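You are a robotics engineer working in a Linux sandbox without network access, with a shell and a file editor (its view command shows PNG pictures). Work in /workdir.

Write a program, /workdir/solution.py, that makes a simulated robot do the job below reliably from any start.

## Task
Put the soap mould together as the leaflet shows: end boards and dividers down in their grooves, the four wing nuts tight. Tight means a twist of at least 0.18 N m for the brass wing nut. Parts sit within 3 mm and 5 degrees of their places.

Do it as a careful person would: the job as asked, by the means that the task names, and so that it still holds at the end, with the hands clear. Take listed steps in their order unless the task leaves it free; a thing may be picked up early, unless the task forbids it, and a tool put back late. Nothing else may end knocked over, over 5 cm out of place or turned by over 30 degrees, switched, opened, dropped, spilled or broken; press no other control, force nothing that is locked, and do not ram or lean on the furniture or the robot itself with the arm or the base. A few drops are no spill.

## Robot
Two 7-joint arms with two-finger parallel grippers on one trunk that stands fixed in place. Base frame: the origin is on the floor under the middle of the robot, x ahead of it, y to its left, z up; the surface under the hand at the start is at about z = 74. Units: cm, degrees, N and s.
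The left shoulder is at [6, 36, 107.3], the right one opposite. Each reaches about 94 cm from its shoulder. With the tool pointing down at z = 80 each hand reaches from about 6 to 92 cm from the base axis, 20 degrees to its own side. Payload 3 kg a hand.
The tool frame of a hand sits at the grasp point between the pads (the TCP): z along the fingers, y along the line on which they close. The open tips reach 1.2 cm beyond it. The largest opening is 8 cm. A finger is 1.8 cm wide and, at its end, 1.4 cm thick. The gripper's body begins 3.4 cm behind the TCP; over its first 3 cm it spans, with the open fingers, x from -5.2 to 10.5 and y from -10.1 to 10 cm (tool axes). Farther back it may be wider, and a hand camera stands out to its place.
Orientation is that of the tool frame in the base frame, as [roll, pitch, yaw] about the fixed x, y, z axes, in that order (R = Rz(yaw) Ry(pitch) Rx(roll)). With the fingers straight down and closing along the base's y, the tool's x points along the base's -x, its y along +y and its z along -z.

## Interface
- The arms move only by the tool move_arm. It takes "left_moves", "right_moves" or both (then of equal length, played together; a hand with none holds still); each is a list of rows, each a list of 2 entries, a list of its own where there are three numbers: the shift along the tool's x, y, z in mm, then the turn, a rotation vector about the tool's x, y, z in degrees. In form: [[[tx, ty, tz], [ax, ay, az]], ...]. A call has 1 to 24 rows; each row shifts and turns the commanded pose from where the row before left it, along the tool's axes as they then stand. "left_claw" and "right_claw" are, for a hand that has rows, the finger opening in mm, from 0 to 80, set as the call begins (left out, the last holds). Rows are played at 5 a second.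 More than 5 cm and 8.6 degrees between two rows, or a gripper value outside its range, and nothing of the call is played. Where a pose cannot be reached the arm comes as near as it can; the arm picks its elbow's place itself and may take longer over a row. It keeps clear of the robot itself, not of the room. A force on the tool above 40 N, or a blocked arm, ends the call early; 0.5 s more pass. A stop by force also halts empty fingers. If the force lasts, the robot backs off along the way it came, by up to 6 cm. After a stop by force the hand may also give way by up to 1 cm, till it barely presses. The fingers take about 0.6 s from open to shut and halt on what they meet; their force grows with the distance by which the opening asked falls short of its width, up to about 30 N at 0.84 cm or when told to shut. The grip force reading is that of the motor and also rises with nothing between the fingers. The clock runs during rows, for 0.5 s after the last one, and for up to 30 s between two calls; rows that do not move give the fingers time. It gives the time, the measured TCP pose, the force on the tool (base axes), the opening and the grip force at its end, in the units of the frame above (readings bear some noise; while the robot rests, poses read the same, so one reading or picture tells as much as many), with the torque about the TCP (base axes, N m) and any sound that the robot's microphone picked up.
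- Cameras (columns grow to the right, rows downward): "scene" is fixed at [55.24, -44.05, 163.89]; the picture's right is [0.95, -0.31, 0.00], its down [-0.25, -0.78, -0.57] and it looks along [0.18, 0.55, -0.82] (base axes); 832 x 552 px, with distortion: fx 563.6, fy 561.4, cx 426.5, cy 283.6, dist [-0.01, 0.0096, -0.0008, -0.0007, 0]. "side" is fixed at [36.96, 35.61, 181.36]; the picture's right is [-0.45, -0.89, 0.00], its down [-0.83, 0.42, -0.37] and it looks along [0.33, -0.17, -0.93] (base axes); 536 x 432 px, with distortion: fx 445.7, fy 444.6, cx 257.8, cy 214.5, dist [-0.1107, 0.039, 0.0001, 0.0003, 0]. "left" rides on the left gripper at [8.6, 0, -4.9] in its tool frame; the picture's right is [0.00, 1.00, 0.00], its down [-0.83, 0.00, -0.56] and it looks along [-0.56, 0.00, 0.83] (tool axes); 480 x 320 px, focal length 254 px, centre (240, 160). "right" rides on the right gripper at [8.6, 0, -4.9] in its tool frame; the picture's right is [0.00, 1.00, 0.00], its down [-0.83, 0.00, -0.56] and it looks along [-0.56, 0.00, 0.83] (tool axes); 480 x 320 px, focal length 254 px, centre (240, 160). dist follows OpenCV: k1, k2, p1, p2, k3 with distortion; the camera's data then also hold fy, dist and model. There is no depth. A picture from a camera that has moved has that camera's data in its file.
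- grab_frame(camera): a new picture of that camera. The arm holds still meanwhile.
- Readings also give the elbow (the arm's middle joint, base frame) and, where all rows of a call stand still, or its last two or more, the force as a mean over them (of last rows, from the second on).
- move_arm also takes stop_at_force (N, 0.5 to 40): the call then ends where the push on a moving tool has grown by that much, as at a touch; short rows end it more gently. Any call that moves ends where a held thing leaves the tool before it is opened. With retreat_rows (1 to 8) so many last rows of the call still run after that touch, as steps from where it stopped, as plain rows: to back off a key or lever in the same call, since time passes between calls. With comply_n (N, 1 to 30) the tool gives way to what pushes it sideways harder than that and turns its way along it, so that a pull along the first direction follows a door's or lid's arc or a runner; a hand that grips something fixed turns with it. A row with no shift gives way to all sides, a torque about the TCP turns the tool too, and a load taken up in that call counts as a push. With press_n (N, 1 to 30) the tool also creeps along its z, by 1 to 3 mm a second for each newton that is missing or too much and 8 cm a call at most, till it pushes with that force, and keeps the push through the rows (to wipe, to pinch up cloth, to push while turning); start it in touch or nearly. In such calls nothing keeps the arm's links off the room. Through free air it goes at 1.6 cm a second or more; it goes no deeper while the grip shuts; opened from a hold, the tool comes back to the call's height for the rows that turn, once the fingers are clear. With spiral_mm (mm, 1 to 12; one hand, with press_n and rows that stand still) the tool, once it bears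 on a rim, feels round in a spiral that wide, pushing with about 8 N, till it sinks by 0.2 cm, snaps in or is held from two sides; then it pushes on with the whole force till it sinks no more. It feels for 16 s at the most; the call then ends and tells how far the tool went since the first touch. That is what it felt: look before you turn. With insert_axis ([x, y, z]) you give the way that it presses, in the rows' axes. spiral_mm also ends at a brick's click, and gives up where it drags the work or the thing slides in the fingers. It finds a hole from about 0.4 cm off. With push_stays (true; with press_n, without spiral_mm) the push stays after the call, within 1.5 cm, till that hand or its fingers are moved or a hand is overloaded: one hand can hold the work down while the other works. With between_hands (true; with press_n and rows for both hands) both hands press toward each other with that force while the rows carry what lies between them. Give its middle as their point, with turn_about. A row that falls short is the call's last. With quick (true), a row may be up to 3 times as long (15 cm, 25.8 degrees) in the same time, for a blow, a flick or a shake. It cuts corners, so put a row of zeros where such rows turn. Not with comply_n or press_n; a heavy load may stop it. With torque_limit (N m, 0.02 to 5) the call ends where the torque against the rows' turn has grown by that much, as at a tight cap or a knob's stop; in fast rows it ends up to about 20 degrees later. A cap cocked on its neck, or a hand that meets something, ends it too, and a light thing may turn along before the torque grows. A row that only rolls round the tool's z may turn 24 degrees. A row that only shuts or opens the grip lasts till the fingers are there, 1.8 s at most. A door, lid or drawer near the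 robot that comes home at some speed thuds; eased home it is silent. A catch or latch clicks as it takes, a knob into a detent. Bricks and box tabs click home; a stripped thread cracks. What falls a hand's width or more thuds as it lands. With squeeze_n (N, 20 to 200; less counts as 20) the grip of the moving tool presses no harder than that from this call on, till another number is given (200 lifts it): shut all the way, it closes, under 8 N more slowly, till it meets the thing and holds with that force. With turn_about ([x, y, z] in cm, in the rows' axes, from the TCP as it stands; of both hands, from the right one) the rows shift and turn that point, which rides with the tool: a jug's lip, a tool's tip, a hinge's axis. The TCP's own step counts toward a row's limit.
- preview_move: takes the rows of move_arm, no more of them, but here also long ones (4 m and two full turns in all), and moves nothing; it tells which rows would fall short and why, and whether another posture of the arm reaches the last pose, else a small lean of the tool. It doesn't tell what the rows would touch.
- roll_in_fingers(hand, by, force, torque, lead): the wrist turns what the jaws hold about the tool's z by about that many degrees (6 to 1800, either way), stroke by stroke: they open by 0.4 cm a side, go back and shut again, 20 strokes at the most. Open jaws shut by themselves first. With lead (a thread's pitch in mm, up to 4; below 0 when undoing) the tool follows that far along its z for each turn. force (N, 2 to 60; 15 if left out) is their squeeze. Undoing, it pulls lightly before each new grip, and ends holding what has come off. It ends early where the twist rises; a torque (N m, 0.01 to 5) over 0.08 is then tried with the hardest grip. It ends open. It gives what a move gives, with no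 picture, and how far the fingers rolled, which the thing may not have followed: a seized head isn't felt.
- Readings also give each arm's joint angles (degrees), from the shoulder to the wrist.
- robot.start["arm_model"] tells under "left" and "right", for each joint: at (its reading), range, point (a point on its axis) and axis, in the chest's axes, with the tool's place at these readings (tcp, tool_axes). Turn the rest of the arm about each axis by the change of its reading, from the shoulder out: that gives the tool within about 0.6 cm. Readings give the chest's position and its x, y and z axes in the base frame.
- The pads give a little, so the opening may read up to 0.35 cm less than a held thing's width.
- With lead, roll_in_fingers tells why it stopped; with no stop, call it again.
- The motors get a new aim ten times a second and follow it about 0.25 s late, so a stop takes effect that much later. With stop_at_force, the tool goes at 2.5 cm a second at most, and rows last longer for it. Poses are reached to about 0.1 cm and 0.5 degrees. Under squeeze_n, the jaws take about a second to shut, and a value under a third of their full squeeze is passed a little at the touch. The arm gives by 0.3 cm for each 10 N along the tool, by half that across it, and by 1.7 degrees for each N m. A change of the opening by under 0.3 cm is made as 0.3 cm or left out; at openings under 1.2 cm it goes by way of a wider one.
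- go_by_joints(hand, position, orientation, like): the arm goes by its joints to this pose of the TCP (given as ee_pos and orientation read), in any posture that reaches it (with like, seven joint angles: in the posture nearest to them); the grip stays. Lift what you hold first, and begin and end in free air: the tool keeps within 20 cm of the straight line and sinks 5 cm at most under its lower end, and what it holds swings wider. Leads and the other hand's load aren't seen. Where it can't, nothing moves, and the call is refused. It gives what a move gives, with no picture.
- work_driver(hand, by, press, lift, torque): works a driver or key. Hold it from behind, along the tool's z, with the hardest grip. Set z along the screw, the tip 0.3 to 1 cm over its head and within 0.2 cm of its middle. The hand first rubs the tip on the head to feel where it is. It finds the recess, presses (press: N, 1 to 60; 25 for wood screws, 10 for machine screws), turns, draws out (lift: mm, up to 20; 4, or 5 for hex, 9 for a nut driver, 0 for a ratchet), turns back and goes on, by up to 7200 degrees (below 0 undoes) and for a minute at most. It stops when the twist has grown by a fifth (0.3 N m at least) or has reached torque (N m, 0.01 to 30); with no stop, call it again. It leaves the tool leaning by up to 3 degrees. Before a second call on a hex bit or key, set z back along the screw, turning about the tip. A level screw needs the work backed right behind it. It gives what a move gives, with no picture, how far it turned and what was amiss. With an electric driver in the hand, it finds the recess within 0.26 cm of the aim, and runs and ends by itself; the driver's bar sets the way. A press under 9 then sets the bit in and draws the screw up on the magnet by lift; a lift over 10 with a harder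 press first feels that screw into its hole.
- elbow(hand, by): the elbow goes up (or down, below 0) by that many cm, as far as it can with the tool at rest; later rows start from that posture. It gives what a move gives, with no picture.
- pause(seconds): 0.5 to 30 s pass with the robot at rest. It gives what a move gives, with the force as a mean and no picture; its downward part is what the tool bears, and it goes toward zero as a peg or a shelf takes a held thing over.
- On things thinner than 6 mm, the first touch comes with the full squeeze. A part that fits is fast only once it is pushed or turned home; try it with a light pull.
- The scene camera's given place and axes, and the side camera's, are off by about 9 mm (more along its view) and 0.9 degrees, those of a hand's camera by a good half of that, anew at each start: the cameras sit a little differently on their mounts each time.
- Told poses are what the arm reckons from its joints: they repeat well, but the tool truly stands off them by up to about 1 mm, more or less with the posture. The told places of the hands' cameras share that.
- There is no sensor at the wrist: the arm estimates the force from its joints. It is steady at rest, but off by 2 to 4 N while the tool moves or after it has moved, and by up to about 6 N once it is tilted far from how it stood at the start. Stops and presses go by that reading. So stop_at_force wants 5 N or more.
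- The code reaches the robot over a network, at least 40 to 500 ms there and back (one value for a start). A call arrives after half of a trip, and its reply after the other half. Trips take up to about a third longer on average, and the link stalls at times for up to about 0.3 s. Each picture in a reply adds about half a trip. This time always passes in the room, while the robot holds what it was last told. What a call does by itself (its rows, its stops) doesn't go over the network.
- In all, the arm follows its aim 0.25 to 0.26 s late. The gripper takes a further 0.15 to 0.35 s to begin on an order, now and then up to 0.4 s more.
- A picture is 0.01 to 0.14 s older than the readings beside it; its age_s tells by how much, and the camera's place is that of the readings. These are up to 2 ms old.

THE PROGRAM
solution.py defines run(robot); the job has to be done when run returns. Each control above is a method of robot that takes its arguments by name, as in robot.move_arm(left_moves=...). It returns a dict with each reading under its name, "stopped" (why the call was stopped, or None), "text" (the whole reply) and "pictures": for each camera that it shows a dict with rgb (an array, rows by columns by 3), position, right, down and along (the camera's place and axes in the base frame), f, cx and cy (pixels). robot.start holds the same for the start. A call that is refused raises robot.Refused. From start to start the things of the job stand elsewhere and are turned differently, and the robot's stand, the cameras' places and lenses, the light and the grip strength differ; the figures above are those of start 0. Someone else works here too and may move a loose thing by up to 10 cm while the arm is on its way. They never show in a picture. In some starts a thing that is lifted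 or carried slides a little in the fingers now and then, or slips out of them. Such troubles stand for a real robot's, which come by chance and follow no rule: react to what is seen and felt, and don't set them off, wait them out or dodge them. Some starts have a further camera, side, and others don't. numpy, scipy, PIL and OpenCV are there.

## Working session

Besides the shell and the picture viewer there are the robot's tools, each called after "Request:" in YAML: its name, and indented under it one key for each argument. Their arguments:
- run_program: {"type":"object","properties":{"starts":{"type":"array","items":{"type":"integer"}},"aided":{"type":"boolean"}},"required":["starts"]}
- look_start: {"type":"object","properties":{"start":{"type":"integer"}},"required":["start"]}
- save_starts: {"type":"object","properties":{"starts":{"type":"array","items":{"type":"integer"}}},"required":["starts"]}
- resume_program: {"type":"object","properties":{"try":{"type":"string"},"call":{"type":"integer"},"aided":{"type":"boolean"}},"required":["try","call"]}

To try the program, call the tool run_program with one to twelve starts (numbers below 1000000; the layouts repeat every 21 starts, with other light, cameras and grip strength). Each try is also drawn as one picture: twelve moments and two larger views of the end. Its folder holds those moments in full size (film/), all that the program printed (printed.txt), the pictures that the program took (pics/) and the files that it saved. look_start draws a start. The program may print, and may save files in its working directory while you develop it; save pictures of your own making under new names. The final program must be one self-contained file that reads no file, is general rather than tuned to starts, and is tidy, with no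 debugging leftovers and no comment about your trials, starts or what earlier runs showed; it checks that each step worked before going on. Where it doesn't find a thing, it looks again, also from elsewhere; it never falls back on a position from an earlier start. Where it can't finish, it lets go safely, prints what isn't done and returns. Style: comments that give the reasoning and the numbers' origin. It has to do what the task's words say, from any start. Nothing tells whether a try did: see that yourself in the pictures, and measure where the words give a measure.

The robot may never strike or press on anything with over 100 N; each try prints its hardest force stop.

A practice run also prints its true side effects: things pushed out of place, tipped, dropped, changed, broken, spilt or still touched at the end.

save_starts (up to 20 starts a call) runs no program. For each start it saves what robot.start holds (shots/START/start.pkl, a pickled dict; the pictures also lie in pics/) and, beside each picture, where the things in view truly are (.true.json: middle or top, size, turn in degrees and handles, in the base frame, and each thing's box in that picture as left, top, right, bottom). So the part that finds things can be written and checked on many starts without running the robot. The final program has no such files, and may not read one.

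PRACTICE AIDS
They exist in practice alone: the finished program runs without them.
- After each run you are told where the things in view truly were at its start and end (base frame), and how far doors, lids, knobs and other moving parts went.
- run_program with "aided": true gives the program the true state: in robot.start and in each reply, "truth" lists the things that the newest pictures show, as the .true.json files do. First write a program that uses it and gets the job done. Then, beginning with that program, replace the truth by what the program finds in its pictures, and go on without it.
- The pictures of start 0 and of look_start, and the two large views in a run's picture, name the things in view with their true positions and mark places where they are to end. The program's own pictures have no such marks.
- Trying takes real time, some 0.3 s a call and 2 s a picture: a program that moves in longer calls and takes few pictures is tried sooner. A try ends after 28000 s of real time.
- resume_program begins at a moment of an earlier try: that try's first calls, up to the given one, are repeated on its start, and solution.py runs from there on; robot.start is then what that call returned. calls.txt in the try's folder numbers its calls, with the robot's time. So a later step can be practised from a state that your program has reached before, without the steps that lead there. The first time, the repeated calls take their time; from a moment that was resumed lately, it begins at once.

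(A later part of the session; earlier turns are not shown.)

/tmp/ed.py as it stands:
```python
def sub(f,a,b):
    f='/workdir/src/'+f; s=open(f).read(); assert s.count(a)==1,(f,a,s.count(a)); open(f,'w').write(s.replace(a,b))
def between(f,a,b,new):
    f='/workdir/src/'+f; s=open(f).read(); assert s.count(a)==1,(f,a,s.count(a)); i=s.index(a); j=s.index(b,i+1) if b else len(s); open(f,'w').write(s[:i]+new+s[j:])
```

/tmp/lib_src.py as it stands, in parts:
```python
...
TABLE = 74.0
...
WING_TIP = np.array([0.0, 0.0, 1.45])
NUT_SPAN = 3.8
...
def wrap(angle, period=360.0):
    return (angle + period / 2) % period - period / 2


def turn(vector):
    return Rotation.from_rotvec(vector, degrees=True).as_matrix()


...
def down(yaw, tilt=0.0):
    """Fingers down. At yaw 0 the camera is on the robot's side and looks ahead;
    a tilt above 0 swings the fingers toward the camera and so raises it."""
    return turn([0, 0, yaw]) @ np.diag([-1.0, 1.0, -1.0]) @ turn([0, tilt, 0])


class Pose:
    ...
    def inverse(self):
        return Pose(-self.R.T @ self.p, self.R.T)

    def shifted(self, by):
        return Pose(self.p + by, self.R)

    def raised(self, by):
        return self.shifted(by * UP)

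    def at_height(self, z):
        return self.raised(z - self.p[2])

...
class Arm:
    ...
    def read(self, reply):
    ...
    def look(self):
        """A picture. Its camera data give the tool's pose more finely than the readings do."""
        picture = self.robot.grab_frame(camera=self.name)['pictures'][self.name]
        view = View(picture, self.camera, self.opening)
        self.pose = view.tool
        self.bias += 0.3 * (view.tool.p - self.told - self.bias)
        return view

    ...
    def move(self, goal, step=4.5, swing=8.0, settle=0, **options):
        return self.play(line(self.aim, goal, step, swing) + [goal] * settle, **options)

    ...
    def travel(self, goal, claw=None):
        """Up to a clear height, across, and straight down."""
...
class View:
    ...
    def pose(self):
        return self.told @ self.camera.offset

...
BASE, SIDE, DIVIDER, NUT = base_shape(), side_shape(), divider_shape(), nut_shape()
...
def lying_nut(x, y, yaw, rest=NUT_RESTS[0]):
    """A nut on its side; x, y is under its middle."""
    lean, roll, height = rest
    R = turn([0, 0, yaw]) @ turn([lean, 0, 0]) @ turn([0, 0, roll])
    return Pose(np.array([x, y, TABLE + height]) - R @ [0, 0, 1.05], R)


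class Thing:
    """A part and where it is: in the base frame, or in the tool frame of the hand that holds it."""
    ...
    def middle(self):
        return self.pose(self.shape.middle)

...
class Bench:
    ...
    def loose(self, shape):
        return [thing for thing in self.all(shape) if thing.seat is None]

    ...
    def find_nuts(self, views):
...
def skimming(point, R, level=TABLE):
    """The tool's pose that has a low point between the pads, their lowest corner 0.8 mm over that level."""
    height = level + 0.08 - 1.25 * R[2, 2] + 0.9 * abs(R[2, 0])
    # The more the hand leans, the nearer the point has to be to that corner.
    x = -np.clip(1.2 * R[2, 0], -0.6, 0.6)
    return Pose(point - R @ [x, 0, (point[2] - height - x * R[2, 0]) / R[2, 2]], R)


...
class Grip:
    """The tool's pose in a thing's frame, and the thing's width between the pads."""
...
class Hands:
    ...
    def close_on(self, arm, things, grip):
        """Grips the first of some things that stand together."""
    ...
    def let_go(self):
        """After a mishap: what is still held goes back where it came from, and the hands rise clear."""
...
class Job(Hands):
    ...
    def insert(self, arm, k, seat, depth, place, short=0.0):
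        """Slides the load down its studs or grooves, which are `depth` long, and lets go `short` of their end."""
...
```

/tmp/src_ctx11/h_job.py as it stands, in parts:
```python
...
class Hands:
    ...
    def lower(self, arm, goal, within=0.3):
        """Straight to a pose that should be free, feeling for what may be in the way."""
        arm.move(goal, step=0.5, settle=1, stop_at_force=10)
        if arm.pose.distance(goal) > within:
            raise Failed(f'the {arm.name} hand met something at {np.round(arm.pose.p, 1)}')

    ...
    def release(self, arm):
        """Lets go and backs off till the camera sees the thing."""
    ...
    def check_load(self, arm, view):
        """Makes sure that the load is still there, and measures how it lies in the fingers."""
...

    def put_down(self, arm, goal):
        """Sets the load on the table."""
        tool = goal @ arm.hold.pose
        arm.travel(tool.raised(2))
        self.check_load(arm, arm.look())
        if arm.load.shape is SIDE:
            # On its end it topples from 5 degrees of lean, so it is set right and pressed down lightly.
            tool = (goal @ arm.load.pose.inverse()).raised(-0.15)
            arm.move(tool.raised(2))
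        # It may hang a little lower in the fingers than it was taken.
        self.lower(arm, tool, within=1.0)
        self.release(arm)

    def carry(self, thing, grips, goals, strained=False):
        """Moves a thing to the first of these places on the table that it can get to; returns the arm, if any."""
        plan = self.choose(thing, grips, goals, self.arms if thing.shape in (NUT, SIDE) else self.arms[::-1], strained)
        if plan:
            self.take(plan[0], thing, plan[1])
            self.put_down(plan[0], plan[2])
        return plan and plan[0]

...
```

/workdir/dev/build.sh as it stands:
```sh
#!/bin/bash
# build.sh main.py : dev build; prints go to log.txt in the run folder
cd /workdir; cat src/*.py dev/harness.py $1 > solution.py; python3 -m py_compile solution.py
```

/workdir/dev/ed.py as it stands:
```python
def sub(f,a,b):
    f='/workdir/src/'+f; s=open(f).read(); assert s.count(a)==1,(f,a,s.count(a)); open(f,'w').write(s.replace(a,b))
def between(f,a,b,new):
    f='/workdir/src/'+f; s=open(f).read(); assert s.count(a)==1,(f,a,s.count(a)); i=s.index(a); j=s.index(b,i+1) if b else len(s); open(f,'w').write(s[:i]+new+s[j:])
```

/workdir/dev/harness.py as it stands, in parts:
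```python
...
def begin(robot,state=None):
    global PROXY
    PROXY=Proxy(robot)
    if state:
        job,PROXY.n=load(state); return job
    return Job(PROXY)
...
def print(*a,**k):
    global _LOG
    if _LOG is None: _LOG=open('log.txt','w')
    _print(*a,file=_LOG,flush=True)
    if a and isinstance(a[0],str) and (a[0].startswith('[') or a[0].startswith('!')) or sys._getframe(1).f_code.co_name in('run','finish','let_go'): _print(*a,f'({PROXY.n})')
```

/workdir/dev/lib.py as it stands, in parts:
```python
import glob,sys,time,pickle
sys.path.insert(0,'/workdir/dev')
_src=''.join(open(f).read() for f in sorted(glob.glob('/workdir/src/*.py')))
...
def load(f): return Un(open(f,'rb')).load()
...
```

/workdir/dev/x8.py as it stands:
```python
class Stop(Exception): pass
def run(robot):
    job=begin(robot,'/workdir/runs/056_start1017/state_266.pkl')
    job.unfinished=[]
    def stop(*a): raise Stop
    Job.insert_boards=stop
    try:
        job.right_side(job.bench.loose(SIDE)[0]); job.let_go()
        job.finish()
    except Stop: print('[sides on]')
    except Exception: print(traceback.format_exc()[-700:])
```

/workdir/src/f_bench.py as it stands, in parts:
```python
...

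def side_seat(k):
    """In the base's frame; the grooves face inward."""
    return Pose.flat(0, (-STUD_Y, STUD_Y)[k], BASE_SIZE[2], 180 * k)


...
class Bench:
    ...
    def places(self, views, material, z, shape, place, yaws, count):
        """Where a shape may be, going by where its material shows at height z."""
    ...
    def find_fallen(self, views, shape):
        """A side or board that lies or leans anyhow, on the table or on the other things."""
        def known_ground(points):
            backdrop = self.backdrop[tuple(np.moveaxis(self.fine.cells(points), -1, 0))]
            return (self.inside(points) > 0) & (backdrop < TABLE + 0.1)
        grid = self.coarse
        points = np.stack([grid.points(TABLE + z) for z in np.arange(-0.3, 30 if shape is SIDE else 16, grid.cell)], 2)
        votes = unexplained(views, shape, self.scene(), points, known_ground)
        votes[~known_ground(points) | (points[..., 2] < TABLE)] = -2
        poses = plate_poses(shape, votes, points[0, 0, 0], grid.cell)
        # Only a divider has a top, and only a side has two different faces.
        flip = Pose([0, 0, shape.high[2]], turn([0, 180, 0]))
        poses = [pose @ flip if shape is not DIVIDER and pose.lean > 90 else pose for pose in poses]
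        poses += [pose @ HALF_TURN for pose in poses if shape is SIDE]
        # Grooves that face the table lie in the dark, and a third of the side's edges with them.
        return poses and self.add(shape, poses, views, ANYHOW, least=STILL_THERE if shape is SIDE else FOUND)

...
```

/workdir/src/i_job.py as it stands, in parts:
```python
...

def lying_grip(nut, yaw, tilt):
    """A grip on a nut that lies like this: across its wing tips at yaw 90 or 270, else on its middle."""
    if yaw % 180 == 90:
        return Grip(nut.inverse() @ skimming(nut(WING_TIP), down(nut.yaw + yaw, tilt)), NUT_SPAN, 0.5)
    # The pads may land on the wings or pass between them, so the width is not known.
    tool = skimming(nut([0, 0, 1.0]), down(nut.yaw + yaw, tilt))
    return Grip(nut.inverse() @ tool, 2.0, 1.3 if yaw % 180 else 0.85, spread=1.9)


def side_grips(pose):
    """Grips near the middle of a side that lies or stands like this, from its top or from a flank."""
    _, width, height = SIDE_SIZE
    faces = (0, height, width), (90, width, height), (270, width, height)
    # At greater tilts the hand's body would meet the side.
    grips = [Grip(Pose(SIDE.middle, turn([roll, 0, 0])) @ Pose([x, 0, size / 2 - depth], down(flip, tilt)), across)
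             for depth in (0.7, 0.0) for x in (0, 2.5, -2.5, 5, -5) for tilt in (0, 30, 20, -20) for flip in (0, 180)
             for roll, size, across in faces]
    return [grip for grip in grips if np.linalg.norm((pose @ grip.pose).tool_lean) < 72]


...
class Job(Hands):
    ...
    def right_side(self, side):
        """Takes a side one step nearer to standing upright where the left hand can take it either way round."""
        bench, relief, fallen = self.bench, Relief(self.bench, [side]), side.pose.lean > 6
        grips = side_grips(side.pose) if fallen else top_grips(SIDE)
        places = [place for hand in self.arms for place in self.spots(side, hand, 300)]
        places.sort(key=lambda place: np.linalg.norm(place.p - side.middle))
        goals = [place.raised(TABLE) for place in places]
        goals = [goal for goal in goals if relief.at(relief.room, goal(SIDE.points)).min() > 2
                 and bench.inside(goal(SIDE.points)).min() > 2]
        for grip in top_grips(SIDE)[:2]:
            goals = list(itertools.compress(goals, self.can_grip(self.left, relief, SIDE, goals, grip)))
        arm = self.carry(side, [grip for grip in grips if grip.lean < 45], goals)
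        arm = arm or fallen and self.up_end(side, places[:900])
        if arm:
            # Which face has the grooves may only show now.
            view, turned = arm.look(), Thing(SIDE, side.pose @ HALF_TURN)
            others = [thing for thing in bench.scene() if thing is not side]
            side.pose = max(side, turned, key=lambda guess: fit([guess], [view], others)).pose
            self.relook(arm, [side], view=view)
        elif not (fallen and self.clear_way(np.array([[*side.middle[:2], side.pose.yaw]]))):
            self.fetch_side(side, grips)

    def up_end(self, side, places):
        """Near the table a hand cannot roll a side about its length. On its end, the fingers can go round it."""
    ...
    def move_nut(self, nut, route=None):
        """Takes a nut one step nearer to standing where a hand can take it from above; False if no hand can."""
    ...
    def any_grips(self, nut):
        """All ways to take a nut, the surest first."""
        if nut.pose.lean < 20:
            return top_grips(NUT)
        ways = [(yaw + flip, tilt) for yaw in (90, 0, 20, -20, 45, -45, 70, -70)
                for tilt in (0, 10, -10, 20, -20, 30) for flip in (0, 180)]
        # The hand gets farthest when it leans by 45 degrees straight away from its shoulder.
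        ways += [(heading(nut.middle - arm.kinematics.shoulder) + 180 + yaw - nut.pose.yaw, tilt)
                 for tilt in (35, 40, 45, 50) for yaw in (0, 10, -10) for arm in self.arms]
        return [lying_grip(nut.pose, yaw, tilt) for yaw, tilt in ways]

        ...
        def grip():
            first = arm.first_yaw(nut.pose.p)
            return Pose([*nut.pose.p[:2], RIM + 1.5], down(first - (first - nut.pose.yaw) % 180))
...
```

```bash
cd /workdir; cat runs/059_start1017/log.txt | cut -c1-230
```

```text
== right_side 266 t=0 ['side']
== take 266 t=0 ['left', 'side']
267 t481.7 l travel<close_on n11 p[78.89 33.73 86.13] e[ 0.04  0.05 -0.06] F[ 0.2  0.3 -0.5] Tz-0.11 o6.39 q[20,42,-19,99,23,23,-9]
269 t484.1 l travel<close_on n3 p[78.84 33.78 81.63] e[-0.01  0.1  -0.05] F[ 1.1 -1.  -1.1] Tz-0.06 o6.39 q[11,45,-9,99,12,17,-1]
    fit side  share 1.00 [78.88 36.24 75.16] r[  -4.24  125.08 -125.61] d[ 0.21 -0.04 -0.01] [ 0.    0.   -0.04]
271 t485.1 l move<close_on n1 p[79.11 33.65 79.71] e[ 0.05 -0.01  0.03] F[ 0.7 -1.1 -0.1] Tz-0.02 o6.39 q[10,48,-8,97,12,16,-1]
272 t487.8 l move<lower n10 p[79.03 33.62 75.69] e[-0.03 -0.03  0.01] F[ 0.9 -1.7  0.3] Tz0.18 o6.39 q[9,53,-7,95,12,13,-1]
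273 t490.0 l grip<close_on n6 p[79.09 33.66 75.65] e[ 0.03  0.02 -0.03] F[ 1.1 -1.2  0.6] Tz-0.01 o5.2 q[9,53,-7,94,12,13,-1]
    fit side held share 0.00 [0.17 2.62 0.38] r[ 88.91  15.5  -15.3 ] d[-0.03  0.01 -0.06] [-0.1  -0.29  0.14]
276 t497.2 l travel<put_down n29 p[70.08 25.52 98.77] e[ 0.08  0.02 -0.02] F[-0.1  1.2 -2. ] Tz-0.15 o5.2 q[40,43,-19,82,-49,92,-53]
278 t500.5 l travel<put_down n5 p[70.32 25.31 91.2 ] e[ 0.32 -0.19  0.8 ] F[ 3.9 -1.1 16. ] Tz-0.19 o5.2 q[40,51,-20,81,-46,88,-48]
SHORT [ 39.7  50.8 -19.7  80.9 -46.3  88.3 -48.4] clock: 500.5
left_ee_pos: [70.29, 25.37, 91.17]
left_orientation: [176.9, -70.1, 92.9]
left_contact_force: [3.9, -1.1, 16.0]
left_wrist_torque: [-0.12, -0.3, -0.19]
left_opening: 5.2
left_finger_force: 20.3
left_joint angles: [39.7, 50.8, -19.7, 80.9, -46.3, 88.3, -48.4]
left_elbow: [30.39, 19.41, 121.28]
right_ee_pos: [61.99, -55.97, 99.97]
right_orientation: [179.8, -0.1, 179.9]
right_contact_force: [1.0, 1.3, 0.6]
right_wrist_torque: [-0.01, 0.02, -0.11]
right_opening: 8.0
right_finger_force: 0.0
right_joint angles: [-18.7, 12.2, -1.0, 113.5, 0.4, 54.4, -19.8]
right_elbow: [19.9, -40.9, 136.41]
left joints allow a turn about the tool's z of: [160.0, -200.0]
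chest position: [-0.05, -0.02, 
    fit side held share 0.00 [0.17 2.62 0.38] r[ 88.91  15.5  -15.3 ] d[0. 0. 0.] [-0.  0. -0.]
    slid side [0. 0. 0.] [-0. -0. -0.] [-0.  0. -0.]
    fit side held share 0.00 [0.22 2.55 0.45] r[ 89.49  15.38 -15.95] d[ 0.02 -0.05  0.02] [ 0.41  0.02 -0.44]
280 t501.8 l move<put_down n1 p[70.03 25.58 90.22] e[-0.02  0.05  0.01] F[ 5.2  0.3 17.3] Tz-0.12 o5.22 q[40,51,-20,82,-47,87,-48]
281 t503.1 l move<lower n6 p[70.08 25.59 89.56] e[0.03 0.06 1.35] F[ 0.5  0.8 -2.6] Tz-0.12 o5.22 q[40,52,-19,82,-47,87,-48] STOP stopped in row 4 (left hand): the force on the tool changed by as much
~~~~^^^^^^^^^^^^^^^^^^^^
  File "solution.py", line 1948, in up_end
    if np.linalg.norm((rest @ grip.pose).tool_lean) < 72 and (arm := self.carry(side, [grip], goals)):
                                                                     ~~~~~~~~~~^^^^^^^^^^^^^^^^^^^^^
  File "solution.py", line 1603, in carry
    self.put_down(plan[0], plan[2])
    ~~~~~~~~~~~~~^^^^^^^^^^^^^^^^^^
  File "solution.py", line 1595, in put_down
    self.lower(arm, tool, within=1.0)
    ~~~~~~~~~~^^^^^^^^^^^^^^^^^^^^^^^
  File "solution.py", line 1511, in lower
    raise Failed(f'the {arm.name} hand met something at {np.round(arm.pose.p, 1)}')
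<run_path>.Failed: the left hand met something at [70.1 25.6 89.6]
```

View /workdir/runs/059_start1017/film.png

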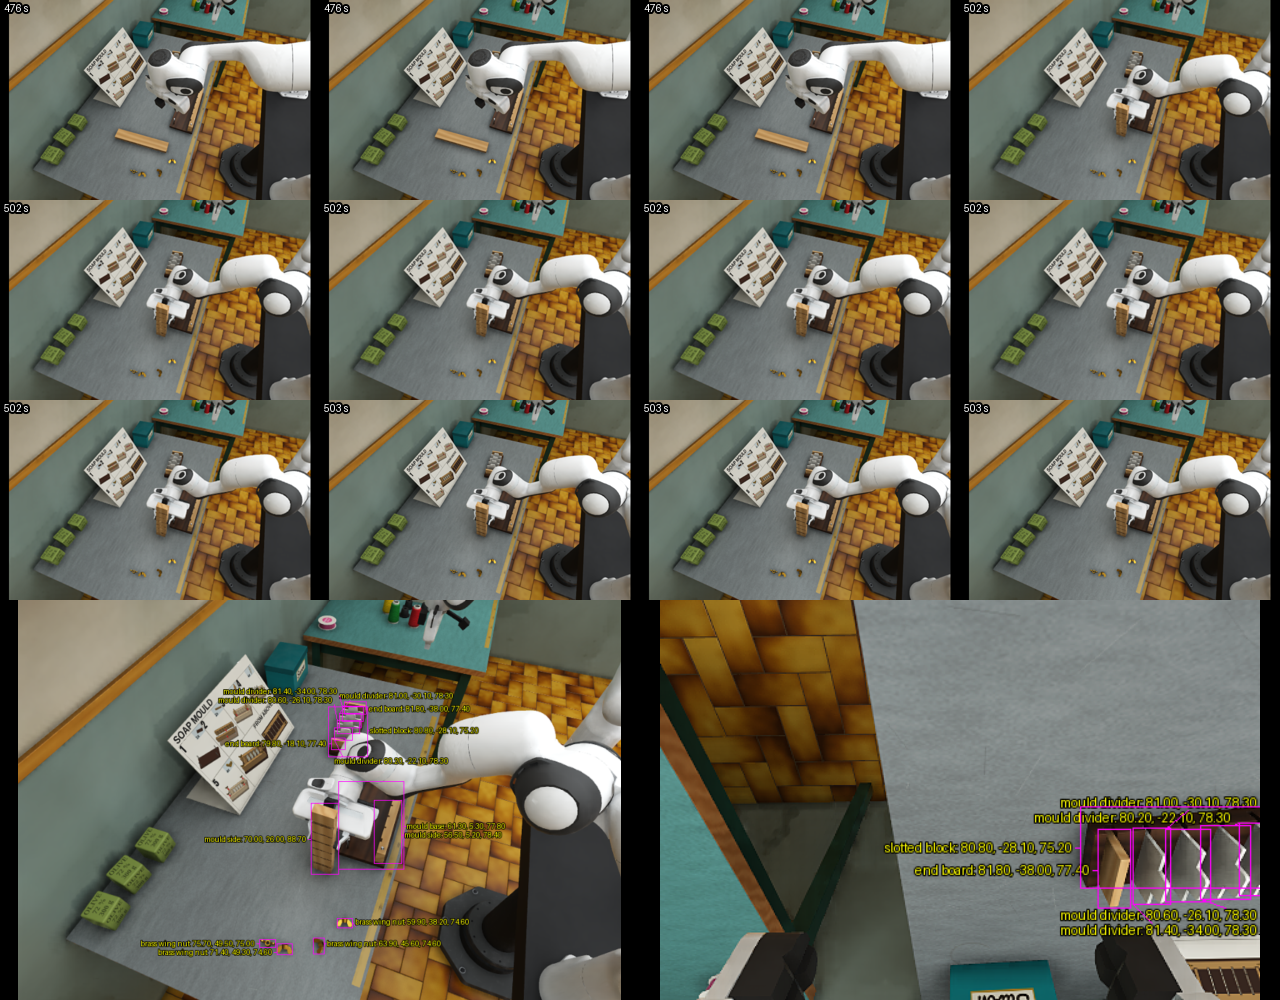

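```bash
cd /workdir; ls runs/059_start1017/ | head -30; python3 -c "
import cv2,numpy as np,glob
fs=sorted(glob.glob('runs/059_start1017/fit_*.jpg'))
print(fs)
cv2.imwrite('/tmp/a.png',np.hstack([cv2.resize(cv2.imread(f),(600,400)) for f in fs]))"; grep -n "add side" runs/056_start1017/log.txt | tail -3
```

```text
calls.txt
film
film.png
fit_0270.jpg
fit_0274.jpg
fit_0279.jpg
log.txt
pics
printed.txt
solution.py
v_0270.png
v_0270_0.pkl
v_0274.png
v_0274_0.pkl
v_0279.png
v_0279_0.pkl
v_0279_1.pkl
['runs/059_start1017/fit_0270.jpg', 'runs/059_start1017/fit_0274.jpg', 'runs/059_start1017/fit_0279.jpg']
107:  add side [60.02 29.98 88.4 ] [0.6  0.47]
134:  add side [56.52  5.23 78.4 ] [0.96]
142:  add side [69.68 22.69 76.57] [0.67 0.56]
```

View /tmp/a.png

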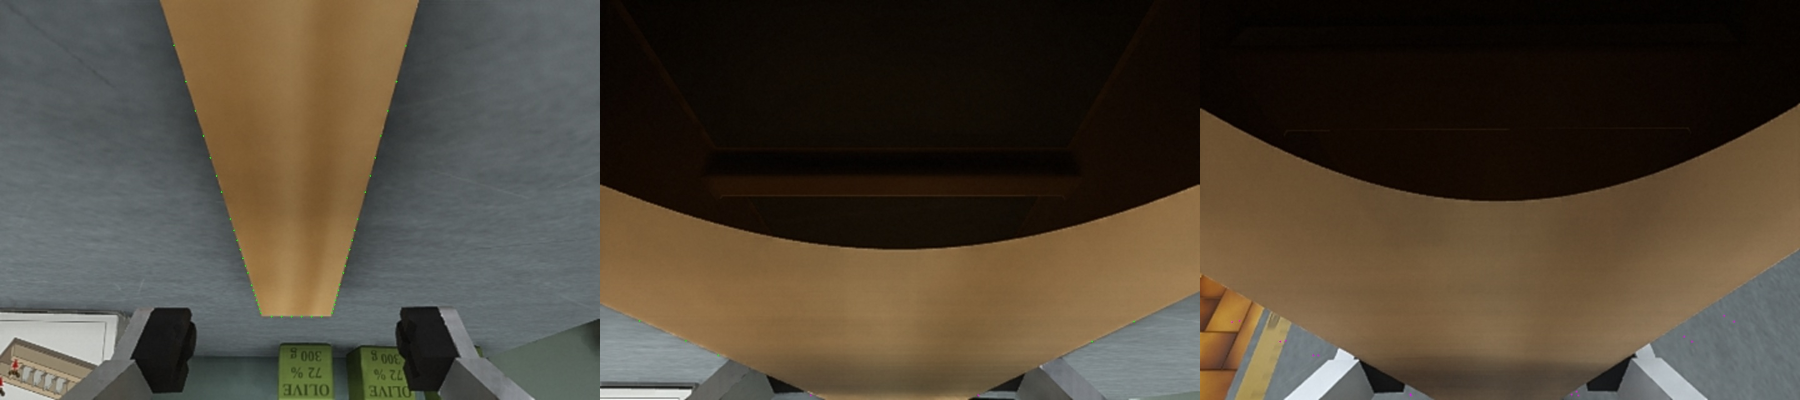

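```bash
cd /workdir; python3 - <<'E'
import sys; sys.path.insert(0,'/workdir/dev')
from ed import *
between('h_job.py',"    def put_down(self, arm, goal):","    def carry(self",'''    def put_down(self, arm, goal):
        """Sets the load on the table."""
        thing, tool = arm.load, goal @ arm.hold.pose
        # It may hang lower in the fingers than it was taken, most of all a side that hangs endways.
        sag = 4.0 if Thing(thing.shape, goal).on_end else 1.0
        arm.travel(tool.raised(sag + 1))
        self.check_load(arm, arm.look())
        if thing.shape is SIDE:
            # On its end it topples from 5 degrees of lean, so it is set right and pressed down lightly.
            tool = (goal @ thing.pose.inverse()).raised(-0.15)
            arm.move(tool.raised(sag + 1))
        self.lower(arm, tool, within=sag)
        self.release(arm)
        if thing.shape is SIDE:
            thing.pose = thing.pose.at_height(goal.p[2])

''')
E
dev/build.sh dev/x8.py
```

```text
(no output)
```

Request:
resume_program:
  try: "runs/056_start1017"
  call: 266

```text
start 1017: the program ran to its end; ended at 792 s after 170 calls; force stops 0; side effects: none; picture: runs/060_start1017/film.png
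truly, at the start (base frame, cm): mould base middle [81.7, 8.4, 77.8], turned -176.0 degrees; mould side middle [80.9, 36.8, 76.6], turned -2.0 degrees; mould side middle [71.4, 43.8, 76.6], turned 2.0 degrees; end board middle [79.8, -18.1, 77.4], turned -84.0 degrees; mould divider middle [80.2, -22.1, 78.3], turned -84.0 degrees; mould divider middle [80.6, -26.1, 78.3], turned -84.0 degrees; mould divider middle [81.0, -30.1, 78.3], turned -84.0 degrees; mould divider middle [81.4, -34.0, 78.3], turned -84.0 degrees; end board middle [81.8, -38.0, 77.4], turned -84.0 degrees; brass wing nut middle [67.8, -4.8, 74.6], turned 46.0 degrees; brass wing nut middle [84.0, 22.7, 74.6], turned 100.0 degrees; brass wing nut middle [71.4, 49.3, 74.6], turned -167.0 degrees; brass wing nut middle [61.2, 21.5, 74.6], turned -76.0 degrees; slotted block middle [80.8, -28.1, 75.2], turned -84.0 degrees
truly, at the end (base frame, cm): mould base middle [61.3, 5.3, 77.8], turned -89.0 degrees; mould side middle [65.9, 5.4, 78.4], turned -89.0 degrees; mould side middle [56.5, 5.2, 78.4], turned -89.0 degrees; end board middle [79.8, -18.1, 77.4], turned -84.0 degrees; mould divider middle [80.2, -22.1, 78.3], turned -84.0 degrees; mould divider middle [80.6, -26.1, 78.3], turned -84.0 degrees; mould divider middle [81.0, -30.1, 78.3], turned -84.0 degrees; mould divider middle [81.4, -34.0, 78.3], turned -84.0 degrees; end board middle [81.8, -38.0, 77.4], turned -84.0 degrees; brass wing nut middle [63.9, 45.6, 74.6], turned 129.0 degrees; brass wing nut middle [75.7, 49.5, 75.0], turned 7.0 degrees; brass wing nut middle [71.4, 49.3, 74.6], turned -167.0 degrees; brass wing nut middle [59.9, 38.2, 74.6], turned -164.0 degrees; slotted block middle [80.8, -28.1, 75.2], turned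 -84.0 degrees; leaflet middle [110.1, -2.8, 87.3], turned -90.0 degrees
Looking again: the left arm did not get to [70.  26.5 93.4]: None. (342)
[sides on] (436)
```

```bash
cd /workdir; sed -n 1,200p runs/060_start1017/log.txt | grep -v "survey n\|  add\|  base\|^left_\|^right_\|^chest\|^left j" | cut -c1-200 | head -90
```

```text
== right_side 266 t=0 ['side']
== take 266 t=0 ['left', 'side']
267 t481.6 l travel<close_on n11 p[78.88 33.68 86.16] e[ 0.03 -0.   -0.03] F[ 0.7  0.5 -0.9] Tz-0.16 o6.39 q[20,42,-19,99,23,23,-8]
269 t483.9 l travel<close_on n3 p[78.88 33.76 81.7 ] e[0.03 0.08 0.02] F[ 0.9  0.  -0.4] Tz-0.04 o6.39 q[11,45,-10,98,12,18,-2]
    fit side  share 1.00 [78.87 36.25 75.17] r[  -4.24  125.08 -125.61] d[ 0.2  -0.03 -0.01] [-0.    0.   -0.04]
271 t485.1 l move<close_on n1 p[79.04 33.7  79.7 ] e[-0.    0.03  0.02] F[ 1.1 -0.9 -0.9] Tz-0.05 o6.39 q[11,48,-9,97,13,16,-2]
272 t487.6 l move<lower n9 p[79.09 33.7  75.68] e[0.04 0.05 0.  ] F[ 0.9 -1.  -0.4] Tz0.09 o6.39 q[10,53,-8,94,13,14,-2]
273 t489.8 l grip<close_on n6 p[79.09 33.7  75.69] e[0.05 0.04 0.02] F[ 1.  -0.9 -0.1] Tz0.05 o5.2 q[10,53,-8,94,13,14,-2]
    fit side held share 0.40 [0.19 2.62 0.42] r[ 88.92  15.36 -15.27] d[-0.03  0.01 -0.06] [-0.12 -0.37  0.08]
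276 t497.1 l travel<put_down n29 p[70.08 25.54 98.76] e[ 0.08  0.04 -0.03] F[-0.1  1.1 -2.1] Tz-0.13 o5.2 q[40,43,-20,82,-48,92,-54]
278 t499.4 l travel<put_down n4 p[70.06 25.53 93.44] e[0.06 0.03 0.04] F[ 0.   0.7 -0.6] Tz-0.1 o5.2 q[39,48,-19,82,-47,89,-50]
    fit side held share 0.50 [0.21 2.62 0.45] r[ 88.87  15.56 -15.56] d[0.02 0.   0.03] [-0.03  0.31 -0.06]
    slid side [0.05 0.02 0.11] [0.01 0.   0.03] [-0.03  0.31 -0.06]
    fit side held share 0.50 [0.21 2.61 0.46] r[ 88.93  15.66 -15.58] d[-0.01  0.01 -0.02] [-0.07  0.02  0.06]
280 t500.5 l move<put_down n1 p[70.05 25.57 93.18] e[ 0.06  0.08 -0.03] F[-0.3  0.7 -0.9] Tz-0.09 o5.2 q[39,48,-19,82,-47,89,-50]
281 t503.6 l move<lower n11 p[70.06 25.5  88.2 ] e[ 0.07  0.01 -0.01] F[ 0.8  0.7 -1.9] Tz0.01 o5.2 q[38,53,-18,81,-46,87,-47]
283 t505.5 l grip<release n4 p[70.06 25.49 88.21] e[ 0.08  0.   -0.  ] F[0.4 1.1 0.8] Tz-0.13 o6.39 q[38,53,-18,80,-46,88,-47]
284 t507.0 l move<release n4 p[69.98 18.96 90.58] e[-0.01  0.05 -0.02] F[0.  0.8 0.8] Tz-0.15 o6.39 q[41,57,-17,69,-44,96,-50]
    fit side  share 1.00 [72.72 26.01 88.4 ] r[  0.9  -90.05   1.06] d[ 0.06 -0.   -0.  ] [-0.  -0.   1.6]
    fit side  share 0.56 [72.71 26.03 88.43] r[ 126.26    2.13 -126.14] d[0.05 0.02 0.03] [-0.   -0.    2.39]
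    fit side  share 1.00 [72.72 26.02 88.39] r[  1.02 -90.05   1.19] d[-0.    0.01 -0.  ] [-0.   -0.    0.16]
== let_go 285 t=507.0 []
287 t511.1 l move<let_go n15 p[ 70.09  18.9  111.83] e[ 0.1  -0.09  0.03] F[1.1 1.  0.6] Tz-0.16 o6.39 q[44,43,-19,65,-49,107,-65]
289 t513.5 r move<let_go n8 p[ 61.92 -55.85 111.81] e[-0.05  0.08  0.02] F[-0.3  0.9  0.8] Tz-0.11 o8.0 q[-18,6,-1,103,0,70,-20]
== survey 289 t=513.5 [0]
290 t517.8 l park<use n18 p[ 62.19  55.94 111.85] e[ 0.19 -0.06  0.05] F[ 0.5 -0.4 -0.5] Tz-0.14 o6.39 q[12,8,-34,103,5,70,-23]
309 t546.0 r park<use n11 p[ 62.07 -55.78 111.9 ] e[0.07 0.22 0.1 ] F[-0.5  0.8  1.4] Tz-0.23 o8.0 q[-13,7,-6,103,0,70,-20]
survey 329 took 18.5 [('base', None, [61.3, 5.4, 77.9]), ('side', 1, [56.6, 5.2, 78.4]), ('slotted block', None, [80.8, -28.0, 75.2]), ('end board', None, [81.7, -38.0, 77.4]), ('divider', None, [81.4
== mount_sides 329 t=572.4 []
== right_side 329 t=572.4 ['side']
== take 329 t=572.4 ['left', 'side']
331 t600.7 l travel<close_on n27 p[ 70.09  19.75 108.58] e[-0.03 -0.01  0.02] F[ 0.2 -0.2  0.3] Tz-0.22 o6.39 q[40,42,-15,69,-50,106,-61]
333 t604.1 l travel<close_on n9 p[70.06 19.72 90.5 ] e[-0.06 -0.04  0.02] F[0.1 2.4 0. ] Tz-0.13 o6.39 q[38,56,-13,70,-47,97,-48]
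    fit side  share 1.00 [67.53 25.92 88.41] r[-0.3  89.83  0.41] d[ 0.06  0.04 -0.01] [-0.    0.   -0.01]
335 t605.3 l move<close_on n1 p[70.1  21.62 89.85] e[-0.06 -0.06  0.07] F[-0.4  1.7  0.9] Tz-0.15 o6.39 q[37,54,-13,74,-48,94,-48]
336 t607.9 l move<lower n10 p[70.13 25.48 88.46] e[-0.01  0.04  0.04] F[1.1 0.9 0.3] Tz0.0 o6.39 q[35,53,-14,80,-49,90,-46]
337 t610.2 l grip<close_on n6 p[70.12 25.46 88.47] e[-0.02  0.02  0.05] F[1.  0.8 0.4] Tz0.01 o5.22 q[35,53,-14,80,-49,90,-46]
    fit side held share 0.00 [ 0.1  -2.6   0.46] r[ -20.67 -116.31 -116.31] d[0. 0. 0.] [0. 0. 0.]
339 t615.8 l move<take n24 p[70.   25.47 93.21] e[-0.13  0.04 -0.01] F[-0.2  1.2 -1.7] Tz-0.3 o5.22 q[36,45,-14,86,-53,87,-50]
342 t619.4 l travel<put_down n28 p[69.92 25.65 98.65] e[-0.08 -0.85  0.03] F[-0.1  0.8 -2. ] Tz-0.14 o5.22 q[29,74,-20,26,-35,130,-59]
SHORT [ 29.   74.4 -19.8  25.7 -34.7 129.6 -59.4] clock: 619.4
left hand out of reach, approached as far as the arm can: row 1 (row 1: the arm is stretched; short by 0.0 cm and 8.0 degrees)

Looking again: the left arm did not get to [70.  26.5 93.4]: None.
== let_go 342 t=619.4 []
344 t621.3 l travel<let_go n5 p[70.15 25.48 98.6 ] e[ 0.02  0.01 -0.01] F[-0.6  1.3 -1.9] Tz-0.2 o5.22 q[36,43,-14,81,-51,95,-52]
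346 t623.9 l travel<let_go n5 p[70.13 25.56 90.95] e[-0.    0.09 -0.04] F[ 0.5  0.7 -1.7] Tz-0.09 o5.2 q[34,50,-13,80,-50,91,-48]
347 t626.5 l move<let_go n10 p[70.11 25.41 88.5 ] e[-0.02 -0.06  0.01] F[-0.7  0.9 -0.9] Tz-0.19 o5.2 q[34,53,-12,79,-50,90,-46]
348 t628.3 l grip<let_go n4 p[70.11 25.41 88.5 ] e[-0.02 -0.06  0.01] F[-0.7  0.6  1.1] Tz-0.19 o6.39 q[34,53,-12,79,-50,90,-46]
349 t632.1 l move<let_go n16 p[ 70.18  25.5  111.77] e[ 0.05  0.03 -0.06] F[0.1 1.1 0.8] Tz-0.16 o6.39 q[37,35,-14,77,-54,102,-62]
== survey 350 t=632.1 [0]
351 t636.5 l park<use n18 p[ 62.09  56.06 111.86] e[0.09 0.06 0.03] F[ 0.5  0.4 -0.4] Tz-0.03 o6.39 q[7,8,-28,103,4,71,-22]
370 t665.7 r park<use n11 p[ 62.07 -55.8  111.77] e[ 0.07  0.2  -0.07] F[-0.3  0.6  2.5] Tz-0.04 o8.0 q[-9,7,-11,103,2,71,-20]
survey 389 took 19.4 [('base', None, [61.3, 5.3, 77.9]), ('side', 1, [56.6, 5.2, 78.4]), ('slotted block', None, [80.8, -28.1, 75.2]), ('end board', None, [81.8, -38.0, 77.3]), ('divider', None, [81.4
== mount_sides 389 t=691.3 []
== right_side 389 t=691.3 ['side']
== take 389 t=691.3 ['right', 'side']
390 t715.4 l park<use n12 p[ 62.05  55.95 111.76] e[ 0.05 -0.05 -0.07] F[ 0.8 -0.1 -1.2] Tz-0.12 o8.0 q[3,7,-23,103,3,70,-22]
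392 t723.0 r travel<close_on n28 p[ 62.44  25.75 109.48] e[-0.06  0.02  0.01] F[-0.6  2.3 -0.8] Tz-0.62 o3.61 q[42,41,19,74,-94,57,-75]
394 t727.1 r travel<close_on n9 p[62.48 25.85 90.53] e[-0.02  0.12  0.05] F[ 0.1  3.7 -1.2] Tz-0.62 o3.61 q[45,57,15,71,-105,56,-59]
    fit side  share 0.95 [72.61 25.7  88.45] r[ -0.72 -90.03  -0.65] d[-0.02 -0.16  0.02] [ 0.    0.   -1.63]
396 t728.2 r move<close_on n1 p[64.32 25.88 89.86] e[-0.03  0.05  0.05] F[ 0.   2.4 -0.4] Tz-0.59 o3.61 q[45,61,15,65,-103,56,-62]
397 t730.8 r move<lower n10 p[68.1  25.83 88.43] e[-0.01  0.06 -0.02] F[-0.3  2.6 -0.3] Tz-0.65 o3.61 q[44,69,14,53,-102,53,-67]
398 t733.4 r grip<close_on n6 p[68.11 25.83 88.45] e[ 0.    0.05 -0.  ] F[ 0.   3.  -0.7] Tz-0.61 o2.39 q[44,68,14,54,-102,53,-66]
    fit side held share 0.00 [1.53 0.   4.23] r[ -31.31   -0.   -177.26] d[0. 0. 0.] [-0.  0. -0.]
400 t739.1 r move<take n24 p[68.11 25.8  93.21] e[ 0.    0.02 -0.04] F[-0.1  2.8 -3.9] Tz-0.72 o2.39 q[44,63,14,57,-101,54,-68]
402 t744.3 r travel<put_down n22 p[73.98  8.   98.95] e[-0.02  0.   -0.  ] F[ 0.8  0.2 -1. ] Tz0.07 o2.39 q[4,60,48,57,-26,64,-51]
404 t748.3 r travel<put_down n9 p[74.08  7.98 80.51] e[ 0.08 -0.02  0.01] F[ 1.4  0.8 -1.9] Tz-0.1 o2.39 q[21,66,16,58,5,47,-67]
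    fit side held share 0.00 [1.53 0.   4.23] r[ -31.31   -0.   -177.26] d[0. 0. 0.] [-0.  0. -0.]
    slid side [0. 0. 0.] [-0. -0. -0.] [-0.  0. -0.]
    fit side held share 0.00 [1.53 0.   4.23] r[ -31.31   -0.   -177.26] d[0. 0. 0.] [-0.  0. -0.]
406 t749.4 r move<put_down n1 p[74.07  8.   80.38] e[0.07 0.01 0.03] F[ 1.5  0.9 -1.7] Tz-0.14 o2.39 q[21,66,16,58,5,47,-67]
407 t751.2 r move<lower n6 p[74.15  7.93 78.52] e[ 0.15 -0.06  0.17] F[1.3 1.5 0.8] Tz0.08 o2.39 q[21,69,16,56,4,46,-68]
409 t753.0 r grip<release n4 p[74.13  7.95 78.42] e[ 0.13 -0.04  0.07] F[1.2 1.3 1.4] Tz0.12 o3.61 q[21,69,16,56,4,46,-68]
410 t754.4 r move<release n4 p[74.04  7.94 85.35] e[ 0.04 -0.05  0.  ] F[1.9 1.9 0.6] Tz0.05 o3.61 q[20,61,16,61,5,50,-66]
    fit side  share 1.00 [74.15  7.97 74.  ] r[  0.23  -0.15 -89.59] d[-0.03  0.03  0.  ] [0.   0.   0.13]
    fit side  share 0.72 [74.16  8.1  73.97] r[-0.15 -0.23 90.41] d[-0.02  0.16 -0.03] [0.   0.   0.13]
    fit side  share 1.00 [74.15  7.97 74.01] r[  0.23  -0.15 -89.59] d[-0. -0.  0.] [-0.  0. -0.]
== take 411 t=754.4 ['left', 'side']
412 t759.8 r park<use n18 p[ 62.26 -55.94 100.06] e[0.26 0.06 0.06] F[0.1 0.8 0.7] Tz-0.08 o3.61 q[-6,13,-14,113,4,54,-22]
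413 t764.4 l travel<close_on n16 p[74.08  7.92 84.5 ] e[-0.05 -0.04 -0.01] F[ 0.8  0.4 -1.5] Tz-0.1 o3.54 q[35,50,-17,78,16,53,104]
    fit side  share 1.00 [74.18  7.96 74.  ] r[  0.23  -0.15 -89.44] d[ 0.03 -0.01 -0.  ] [-0.    0.    0.15]
415 t765.4 l move<close_on n1 p[74.08  7.86 82.48] e[-0.06 -0.1  -0.03] F[ 0.  -0.4 -0.1] Tz-0.03 o3.54 q[34,52,-16,78,17,52,104]
416 t767.9 l move<lower n9 p[74.13  7.9  78.48] e[-0.03 -0.06 -0.03] F[ 0.8  0.  -0.8] Tz-0.07 o3.54 q[34,56,-15,76,17,49,104]
417 t769.9 l grip<close_on n6 p[74.14  7.9  78.5 ] e[-0.03 -0.06 -0.  ] F[ 0.9 -0.2 -0.3] Tz-0.09 o2.39 q[34,56,-15,76,17,49,104]
    fit side held share 1.00 [-0.05  0.03  4.58] r[  0.09  -0.02 179.97] d[0.01 0.03 0.08] [ 0.01  0.35 -0.03]
== insert 418 t=769.9 ['left', 0]
420 t777.6 l travel<over_mould n31 p[65.98  5.36 88.44] e[-0.02 -0.09  0.02] F[ 0.9  0.  -2.8] Tz-0.1 o2.39 q[15,35,14,98,-11,49,-55]
    fit base+1  share 0.88 [61.32  5.31 74.03] r[ 0.    0.   90.99] d[ 0.02 -0.03  0.  ] [0.   0.   0.19]
    fit side held share 1.00 [-0.09  0.04  4.52] r[ -0.69  -0.01 179.87] d[-0.03  0.01 -0.06] [-0.   -0.49 -0.1 ]
```

```bash
cd /workdir; python3 - <<'E'
import sys; sys.path.insert(0,'/workdir/dev')
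from ed import *
sub('i_job.py',"""        arm = self.carry(side, [grip for grip in grips if grip.lean < 45], goals)
        arm = arm or fallen and self.up_end(side, places[:900])
""","""        arm = self.carry(side, [grip for grip in grips if grip.lean < 45], goals)
        if not arm and side.on_end:
            # Its top and its bottom are alike.
            side.pose = side.pose @ upside_down(SIDE)
            grips = side_grips(side.pose)
            arm = self.carry(side, [grip for grip in grips if grip.lean < 45], goals)
        arm = arm or fallen and self.up_end(side, places[:900])
""")
sub('f_bench.py',"""        flip = Pose([0, 0, shape.high[2]], turn([0, 180, 0]))
        poses = [pose @ flip if shape is not DIVIDER and pose.lean > 90 else pose for pose in poses]
""","""        poses = [pose @ upside_down(shape) if shape is not DIVIDER and pose.lean > 90 else pose for pose in poses]
""")
sub('f_bench.py',"""def side_seat(k):""","""def upside_down(shape):
    return Pose([0, 0, shape.high[2]], turn([0, 180, 0]))


def side_seat(k):""")
E
cat > dev/nutgrips.py <<'E'
import glob,re,sys,os
for f in sorted(glob.glob(PAT)):
    L=open(f).read().split('\n'); run=f.split('/')[-2]
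    for i,l in enumerate(L):
        if l.startswith('== take') and 'wing nut' in l:
            blk=[]
            for m in L[i+1:]:
                if m.startswith('== '): break
                blk.append(m)
            g=[m for m in blk if 'grip<close_on' in m]
            mv=[m for m in blk if 'move<close_on' in m]
            if not g or not mv: continue
            o=float(re.search(r' o([\d.]+)',g[-1]).group(1)); n=int(mv[0].split()[0])-1
            try: things,v,scene,_,_=load(f'/workdir/runs/{run}/v_{n:04d}_0.pkl')
            except Exception as e: continue
            nut=things[0].pose
            if nut.lean<20: continue
            t=v.tool; tilt=np.linalg.norm(t.tool_lean); y=wrap(t.tool_yaw-nut.yaw)
            if abs(abs(y)-90)<3 and o>3.3: continue
            print(run,n,l.split("'")[1],'at',nut.p[:2].round(),'lean',round(nut.lean),'yaw',round(y),'tilt',round(tilt),'open',o,'STOP'*any('STOP' in m for m in g))
E
(echo "PAT='/workdir/runs/0[345][0-9]_*/log.txt'"; cat dev/nutgrips.py) | dev/py | grep -v "^05[1-5]"
```

```text
031_start0 539 left at [83. 39.] lean 118 yaw 89 tilt 0 open 1.27 STOP
031_start2 269 left at [76. 15.] lean 115 yaw -180 tilt 0 open 1.71 
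031_start2 298 left at [76. 15.] lean 115 yaw -180 tilt 0 open 1.71 
031_start4 1373 left at [66. 12.] lean 95 yaw 0 tilt 0 open 1.63 
031_start4 1403 left at [66. 12.] lean 95 yaw 0 tilt 10 open 1.73 
032_start18 65 left at [72. 21.] lean 117 yaw 0 tilt 40 open 0.96 
032_start18 229 left at [82. 36.] lean 117 yaw 0 tilt 0 open 1.76 
032_start3 75 left at [70. 10.] lean 114 yaw 0 tilt 0 open 1.68 
032_start8 111 left at [66. 24.] lean 117 yaw 0 tilt 0 open 1.73 
033_start24 73 left at [70. 10.] lean 114 yaw 0 tilt 0 open 1.74 
033_start24 441 left at [89. 14.] lean 114 yaw 20 tilt 30 open 0.96 
033_start24 551 left at [91. 26.] lean 114 yaw 45 tilt 48 open 1.21 
033_start24 615 left at [90. 18.] lean 114 yaw -160 tilt 30 open 0.96 
033_start24 670 left at [89. 18.] lean 114 yaw -180 tilt 30 open 0.96 
033_start27 329 left at [65. 36.] lean 114 yaw 0 tilt 0 open 1.76 
033_start32 63 left at [59.  4.] lean 114 yaw 180 tilt 0 open 1.72 
033_start32 320 left at [89. 22.] lean 114 yaw 0 tilt 20 open 0.97 
033_start32 375 left at [89. 22.] lean 114 yaw 0 tilt 20 open 0.97 
033_start32 430 left at [89. 24.] lean 114 yaw 0 tilt 20 open 0.95 
033_start32 486 left at [89. 25.] lean 114 yaw 0 tilt 20 open 0.97 
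033_start32 541 left at [89. 26.] lean 114 yaw 0 tilt 20 open 0.97 
033_start32 596 left at [89. 26.] lean 114 yaw 0 tilt 20 open 0.95 
036_start34 495 left at [61. 32.] lean 95 yaw 90 tilt 34 open 1.58 
036_start34 678 left at [90.  7.] lean 114 yaw -82 tilt 40 open 0.0 
036_start34 729 left at [87.  9.] lean 114 yaw 45 tilt 30 open 1.46 
038_start42 635 left at [91. 14.] lean 114 yaw 137 tilt 45 open 1.54 
038_start43 368 left at [77.  5.] lean 114 yaw 0 tilt 0 open 1.68 
038_start43 654 left at [79. -4.] lean 114 yaw -135 tilt 20 open 2.92 
038_start49 435 left at [91. 14.] lean 114 yaw -45 tilt 30 open 0.97 
038_start52 624 left at [90. 26.] lean 114 yaw 135 tilt 30 open 0.96 
038_start53 76 left at [59.  4.] lean 114 yaw 180 tilt 0 open 1.69 
038_start53 343 left at [89. 22.] lean 114 yaw 0 tilt 20 open 0.96 
038_start53 570 right at [88. -4.] lean 114 yaw -152 tilt 35 open 0.96 
038_start59 462 right at [86. -6.] lean 114 yaw 111 tilt 35 open 3.55 
038_start61 269 left at [83.  3.] lean 114 yaw 135 tilt 30 open 1.55 
038_start61 389 left at [91. 51.] lean 114 yaw -20 tilt 30 open 0.96 
038_start62 327 left at [84. 16.] lean 114 yaw 0 tilt 10 open 0.96 STOP
038_start62 432 left at [89.  9.] lean 114 yaw -160 tilt 30 open 0.96 
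038_start62 537 left at [88. 26.] lean 114 yaw 0 tilt 20 open 0.96 STOP
038_start62 600 left at [88. 26.] lean 95 yaw -160 tilt 20 open 0.96 
048_start83 346 left at [84. 16.] lean 114 yaw 0 tilt 10 open 1.79 
048_start83 509 left at [89. 26.] lean 114 yaw 0 tilt 20 open 0.98 
048_start83 629 left at [89.  9.] lean 114 yaw -160 tilt 30 open 0.98 
050_start1008 539 left at [91. 14.] lean 114 yaw 136 tilt 45 open 1.33 STOP
050_start1009 293 left at [77.  5.] lean 114 yaw 0 tilt 0 open 1.72 
050_start1009 501 left at [79. -4.] lean 114 yaw -135 tilt 20 open 1.56 
050_start1010 619 left at [62. 37.] lean 95 yaw 90 tilt 34 open 1.82 
050_start1011 79 left at [70. 10.] lean 114 yaw 0 tilt 0 open 1.76 
050_start1011 347 left at [89. 14.] lean 114 yaw 20 tilt 30 open 1.45 
050_start1011 688 left at [91. 26.] lean 114 yaw 13 tilt 35 open 0.96 
050_start1013 410 left at [87. 18.] lean 114 yaw 70 tilt 20 open 3.54 
050_start1014 76 left at [72. 26.] lean 114 yaw 180 tilt 0 open 1.68 
050_start1014 462 right at [77. -4.] lean 114 yaw 160 tilt 10 open 1.68 STOP
050_start1014 482 left at [ 64. -21.] lean 114 yaw 180 tilt 20 open 0.93 STOP
050_start1014 564 left at [ 63. -23.] lean 114 yaw 180 tilt 20 open 0.93 
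050_start1017 95 left at [62. 22.] lean 114 yaw 0 tilt 0 open 1.77 
050_start1018 643 left at [90. 26.] lean 114 yaw 135 tilt 30 open 1.45 
057_start1017 533 left at [61. 56.] lean 95 yaw 0 tilt 0 open 1.68 
058_start3 128 left at [70. 10.] lean 114 yaw 0 tilt 0 open 1.68 
```

```bash
cd /workdir; python3 - <<'E'
import sys; sys.path.insert(0,'/workdir/dev')
from ed import *
between('i_job.py',"def lying_grip(nut, yaw, tilt):","def side_grips(pose):",'''def lying_grip(nut, yaw, tilt):
    """A grip on a nut that lies like this: across its wing tips at yaw 90 or 270, else on its body."""
    R, askew = down(nut.yaw + yaw, tilt), abs(wrap(yaw, 180))
    if askew == 90:
        return Grip(nut.inverse() @ skimming(nut(WING_TIP), R), NUT_SPAN, 0.5)
    if askew + abs(tilt) / 2 <= 30 and nut.lean < 150:
        # A finger that went between the wings would wedge there, so it passes just over them, 9 mm up.
        tool = skimming(np.append(nut([0, 0, 0.5])[:2], TABLE + 1.2), R, TABLE + 0.8)
    else:
        tool = skimming(nut([0, 0, 1.0]), R)
    # The pads may land on the wings or on the body, so the width is not known.
    return Grip(nut.inverse() @ tool, 2.0, 1.3 if askew else 0.7, spread=1.9)


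''')
sub('i_job.py',"""        ways = [(yaw + flip, tilt) for yaw in (90, 0, 20, -20, 45, -45, 70, -70)
                for tilt in (0, 10, -10, 20, -20, 30) for flip in (0, 180)]
""","""        ways = [(yaw + flip, tilt) for yaw in (90, 0, 20, -20, 45, -45, 70, -70)
                for tilt in (0, 10, -10, 20, -20, 30) for flip in (0, 180) if abs(yaw) != 45 or tilt == 30]
""")
E
cat > dev/x9.py <<'E'
def run(robot):
    job=begin(robot,'/workdir/runs/050_start1012/state_%d.pkl'%N0); b=job.bench; arm=job.left
    for a in job.arms: a.bench=b
    nut=min(b.loose(NUT),key=lambda t:np.linalg.norm(t.middle[:2]-[68,55]))
    k=0
    for yaw,tilt in TESTS:
        try:
            if nut.pose.lean>150: job.move_nut(nut); nut=b.things[-1]
            want=(180 if tilt>25 else 0)-yaw
            if abs(wrap(nut.pose.yaw-want))>50 or np.linalg.norm(nut.middle[:2]-[72,50])>4:
                goals=[lying_nut(72,50,want+d) for d in (0,10,-10,20,-20,30,-30)]
                job.carry(nut,[lying_grip(nut.pose,y,t) for t in (0,10,20) for y in (90,270)],goals)
                b.things.remove(nut); b.find_nuts([arm.look()]); nut=b.things[-1]
            g=lying_grip(nut.pose,yaw,tilt); lean0=nut.pose.lean
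            job.close_on(arm,[nut],g); p0=nut.pose; o=arm.opening; top=arm.aim
            arm.move(top.raised(8),step=2.5); arm.move(top.raised(8).shifted([0,9,0])); arm.move(top.raised(8)); v=arm.look(); o2=arm.opening
            cv2.imwrite(f'g_{k:02d}.png',v.rgb[...,::-1]); k+=1
            arm.move(top.raised(1),step=2.5); arm.move(top,step=.5,stop_at_force=10); arm.grip(g.opening); arm.hold=None; job.unfinished=[]
            arm.move(arm.aim.raised(7),step=2)
            b.things.remove(nut); b.find_nuts([arm.look()]); nut=b.things[-1]
            print(f'! yaw {yaw} tilt {tilt} lean0 {lean0:.0f} open {o} {o2} moved {np.linalg.norm(nut.pose.p-p0.p):.2f} turned {wrap(nut.pose.yaw-p0.yaw):.0f} lean {nut.pose.lean:.0f} n {len(b.loose(NUT))}')
        except Exception:
            print('!',yaw,tilt,traceback.format_exc()[-60:]); job.let_go(); job.unfinished=[]
            if nut in b.things: b.things.remove(nut)
            b.find_nuts([arm.look()]); nut=b.things[-1]
            if len(b.loose(NUT))<4: break
TESTS=[(0,0),(0,-10),(0,-20),(20,-20),(-20,10),(180,10),(200,0),(0,30),(5,50),(-5,45),(10,40),(-12,35),(185,45),(170,40),(20,30),(-20,40),(15,45),(30,40),(-35,45),(45,30),(-60,45),(70,0),(-70,40),(80,45)]
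N0=225
E
dev/build.sh dev/x9.py
```

```text
(no output)
```

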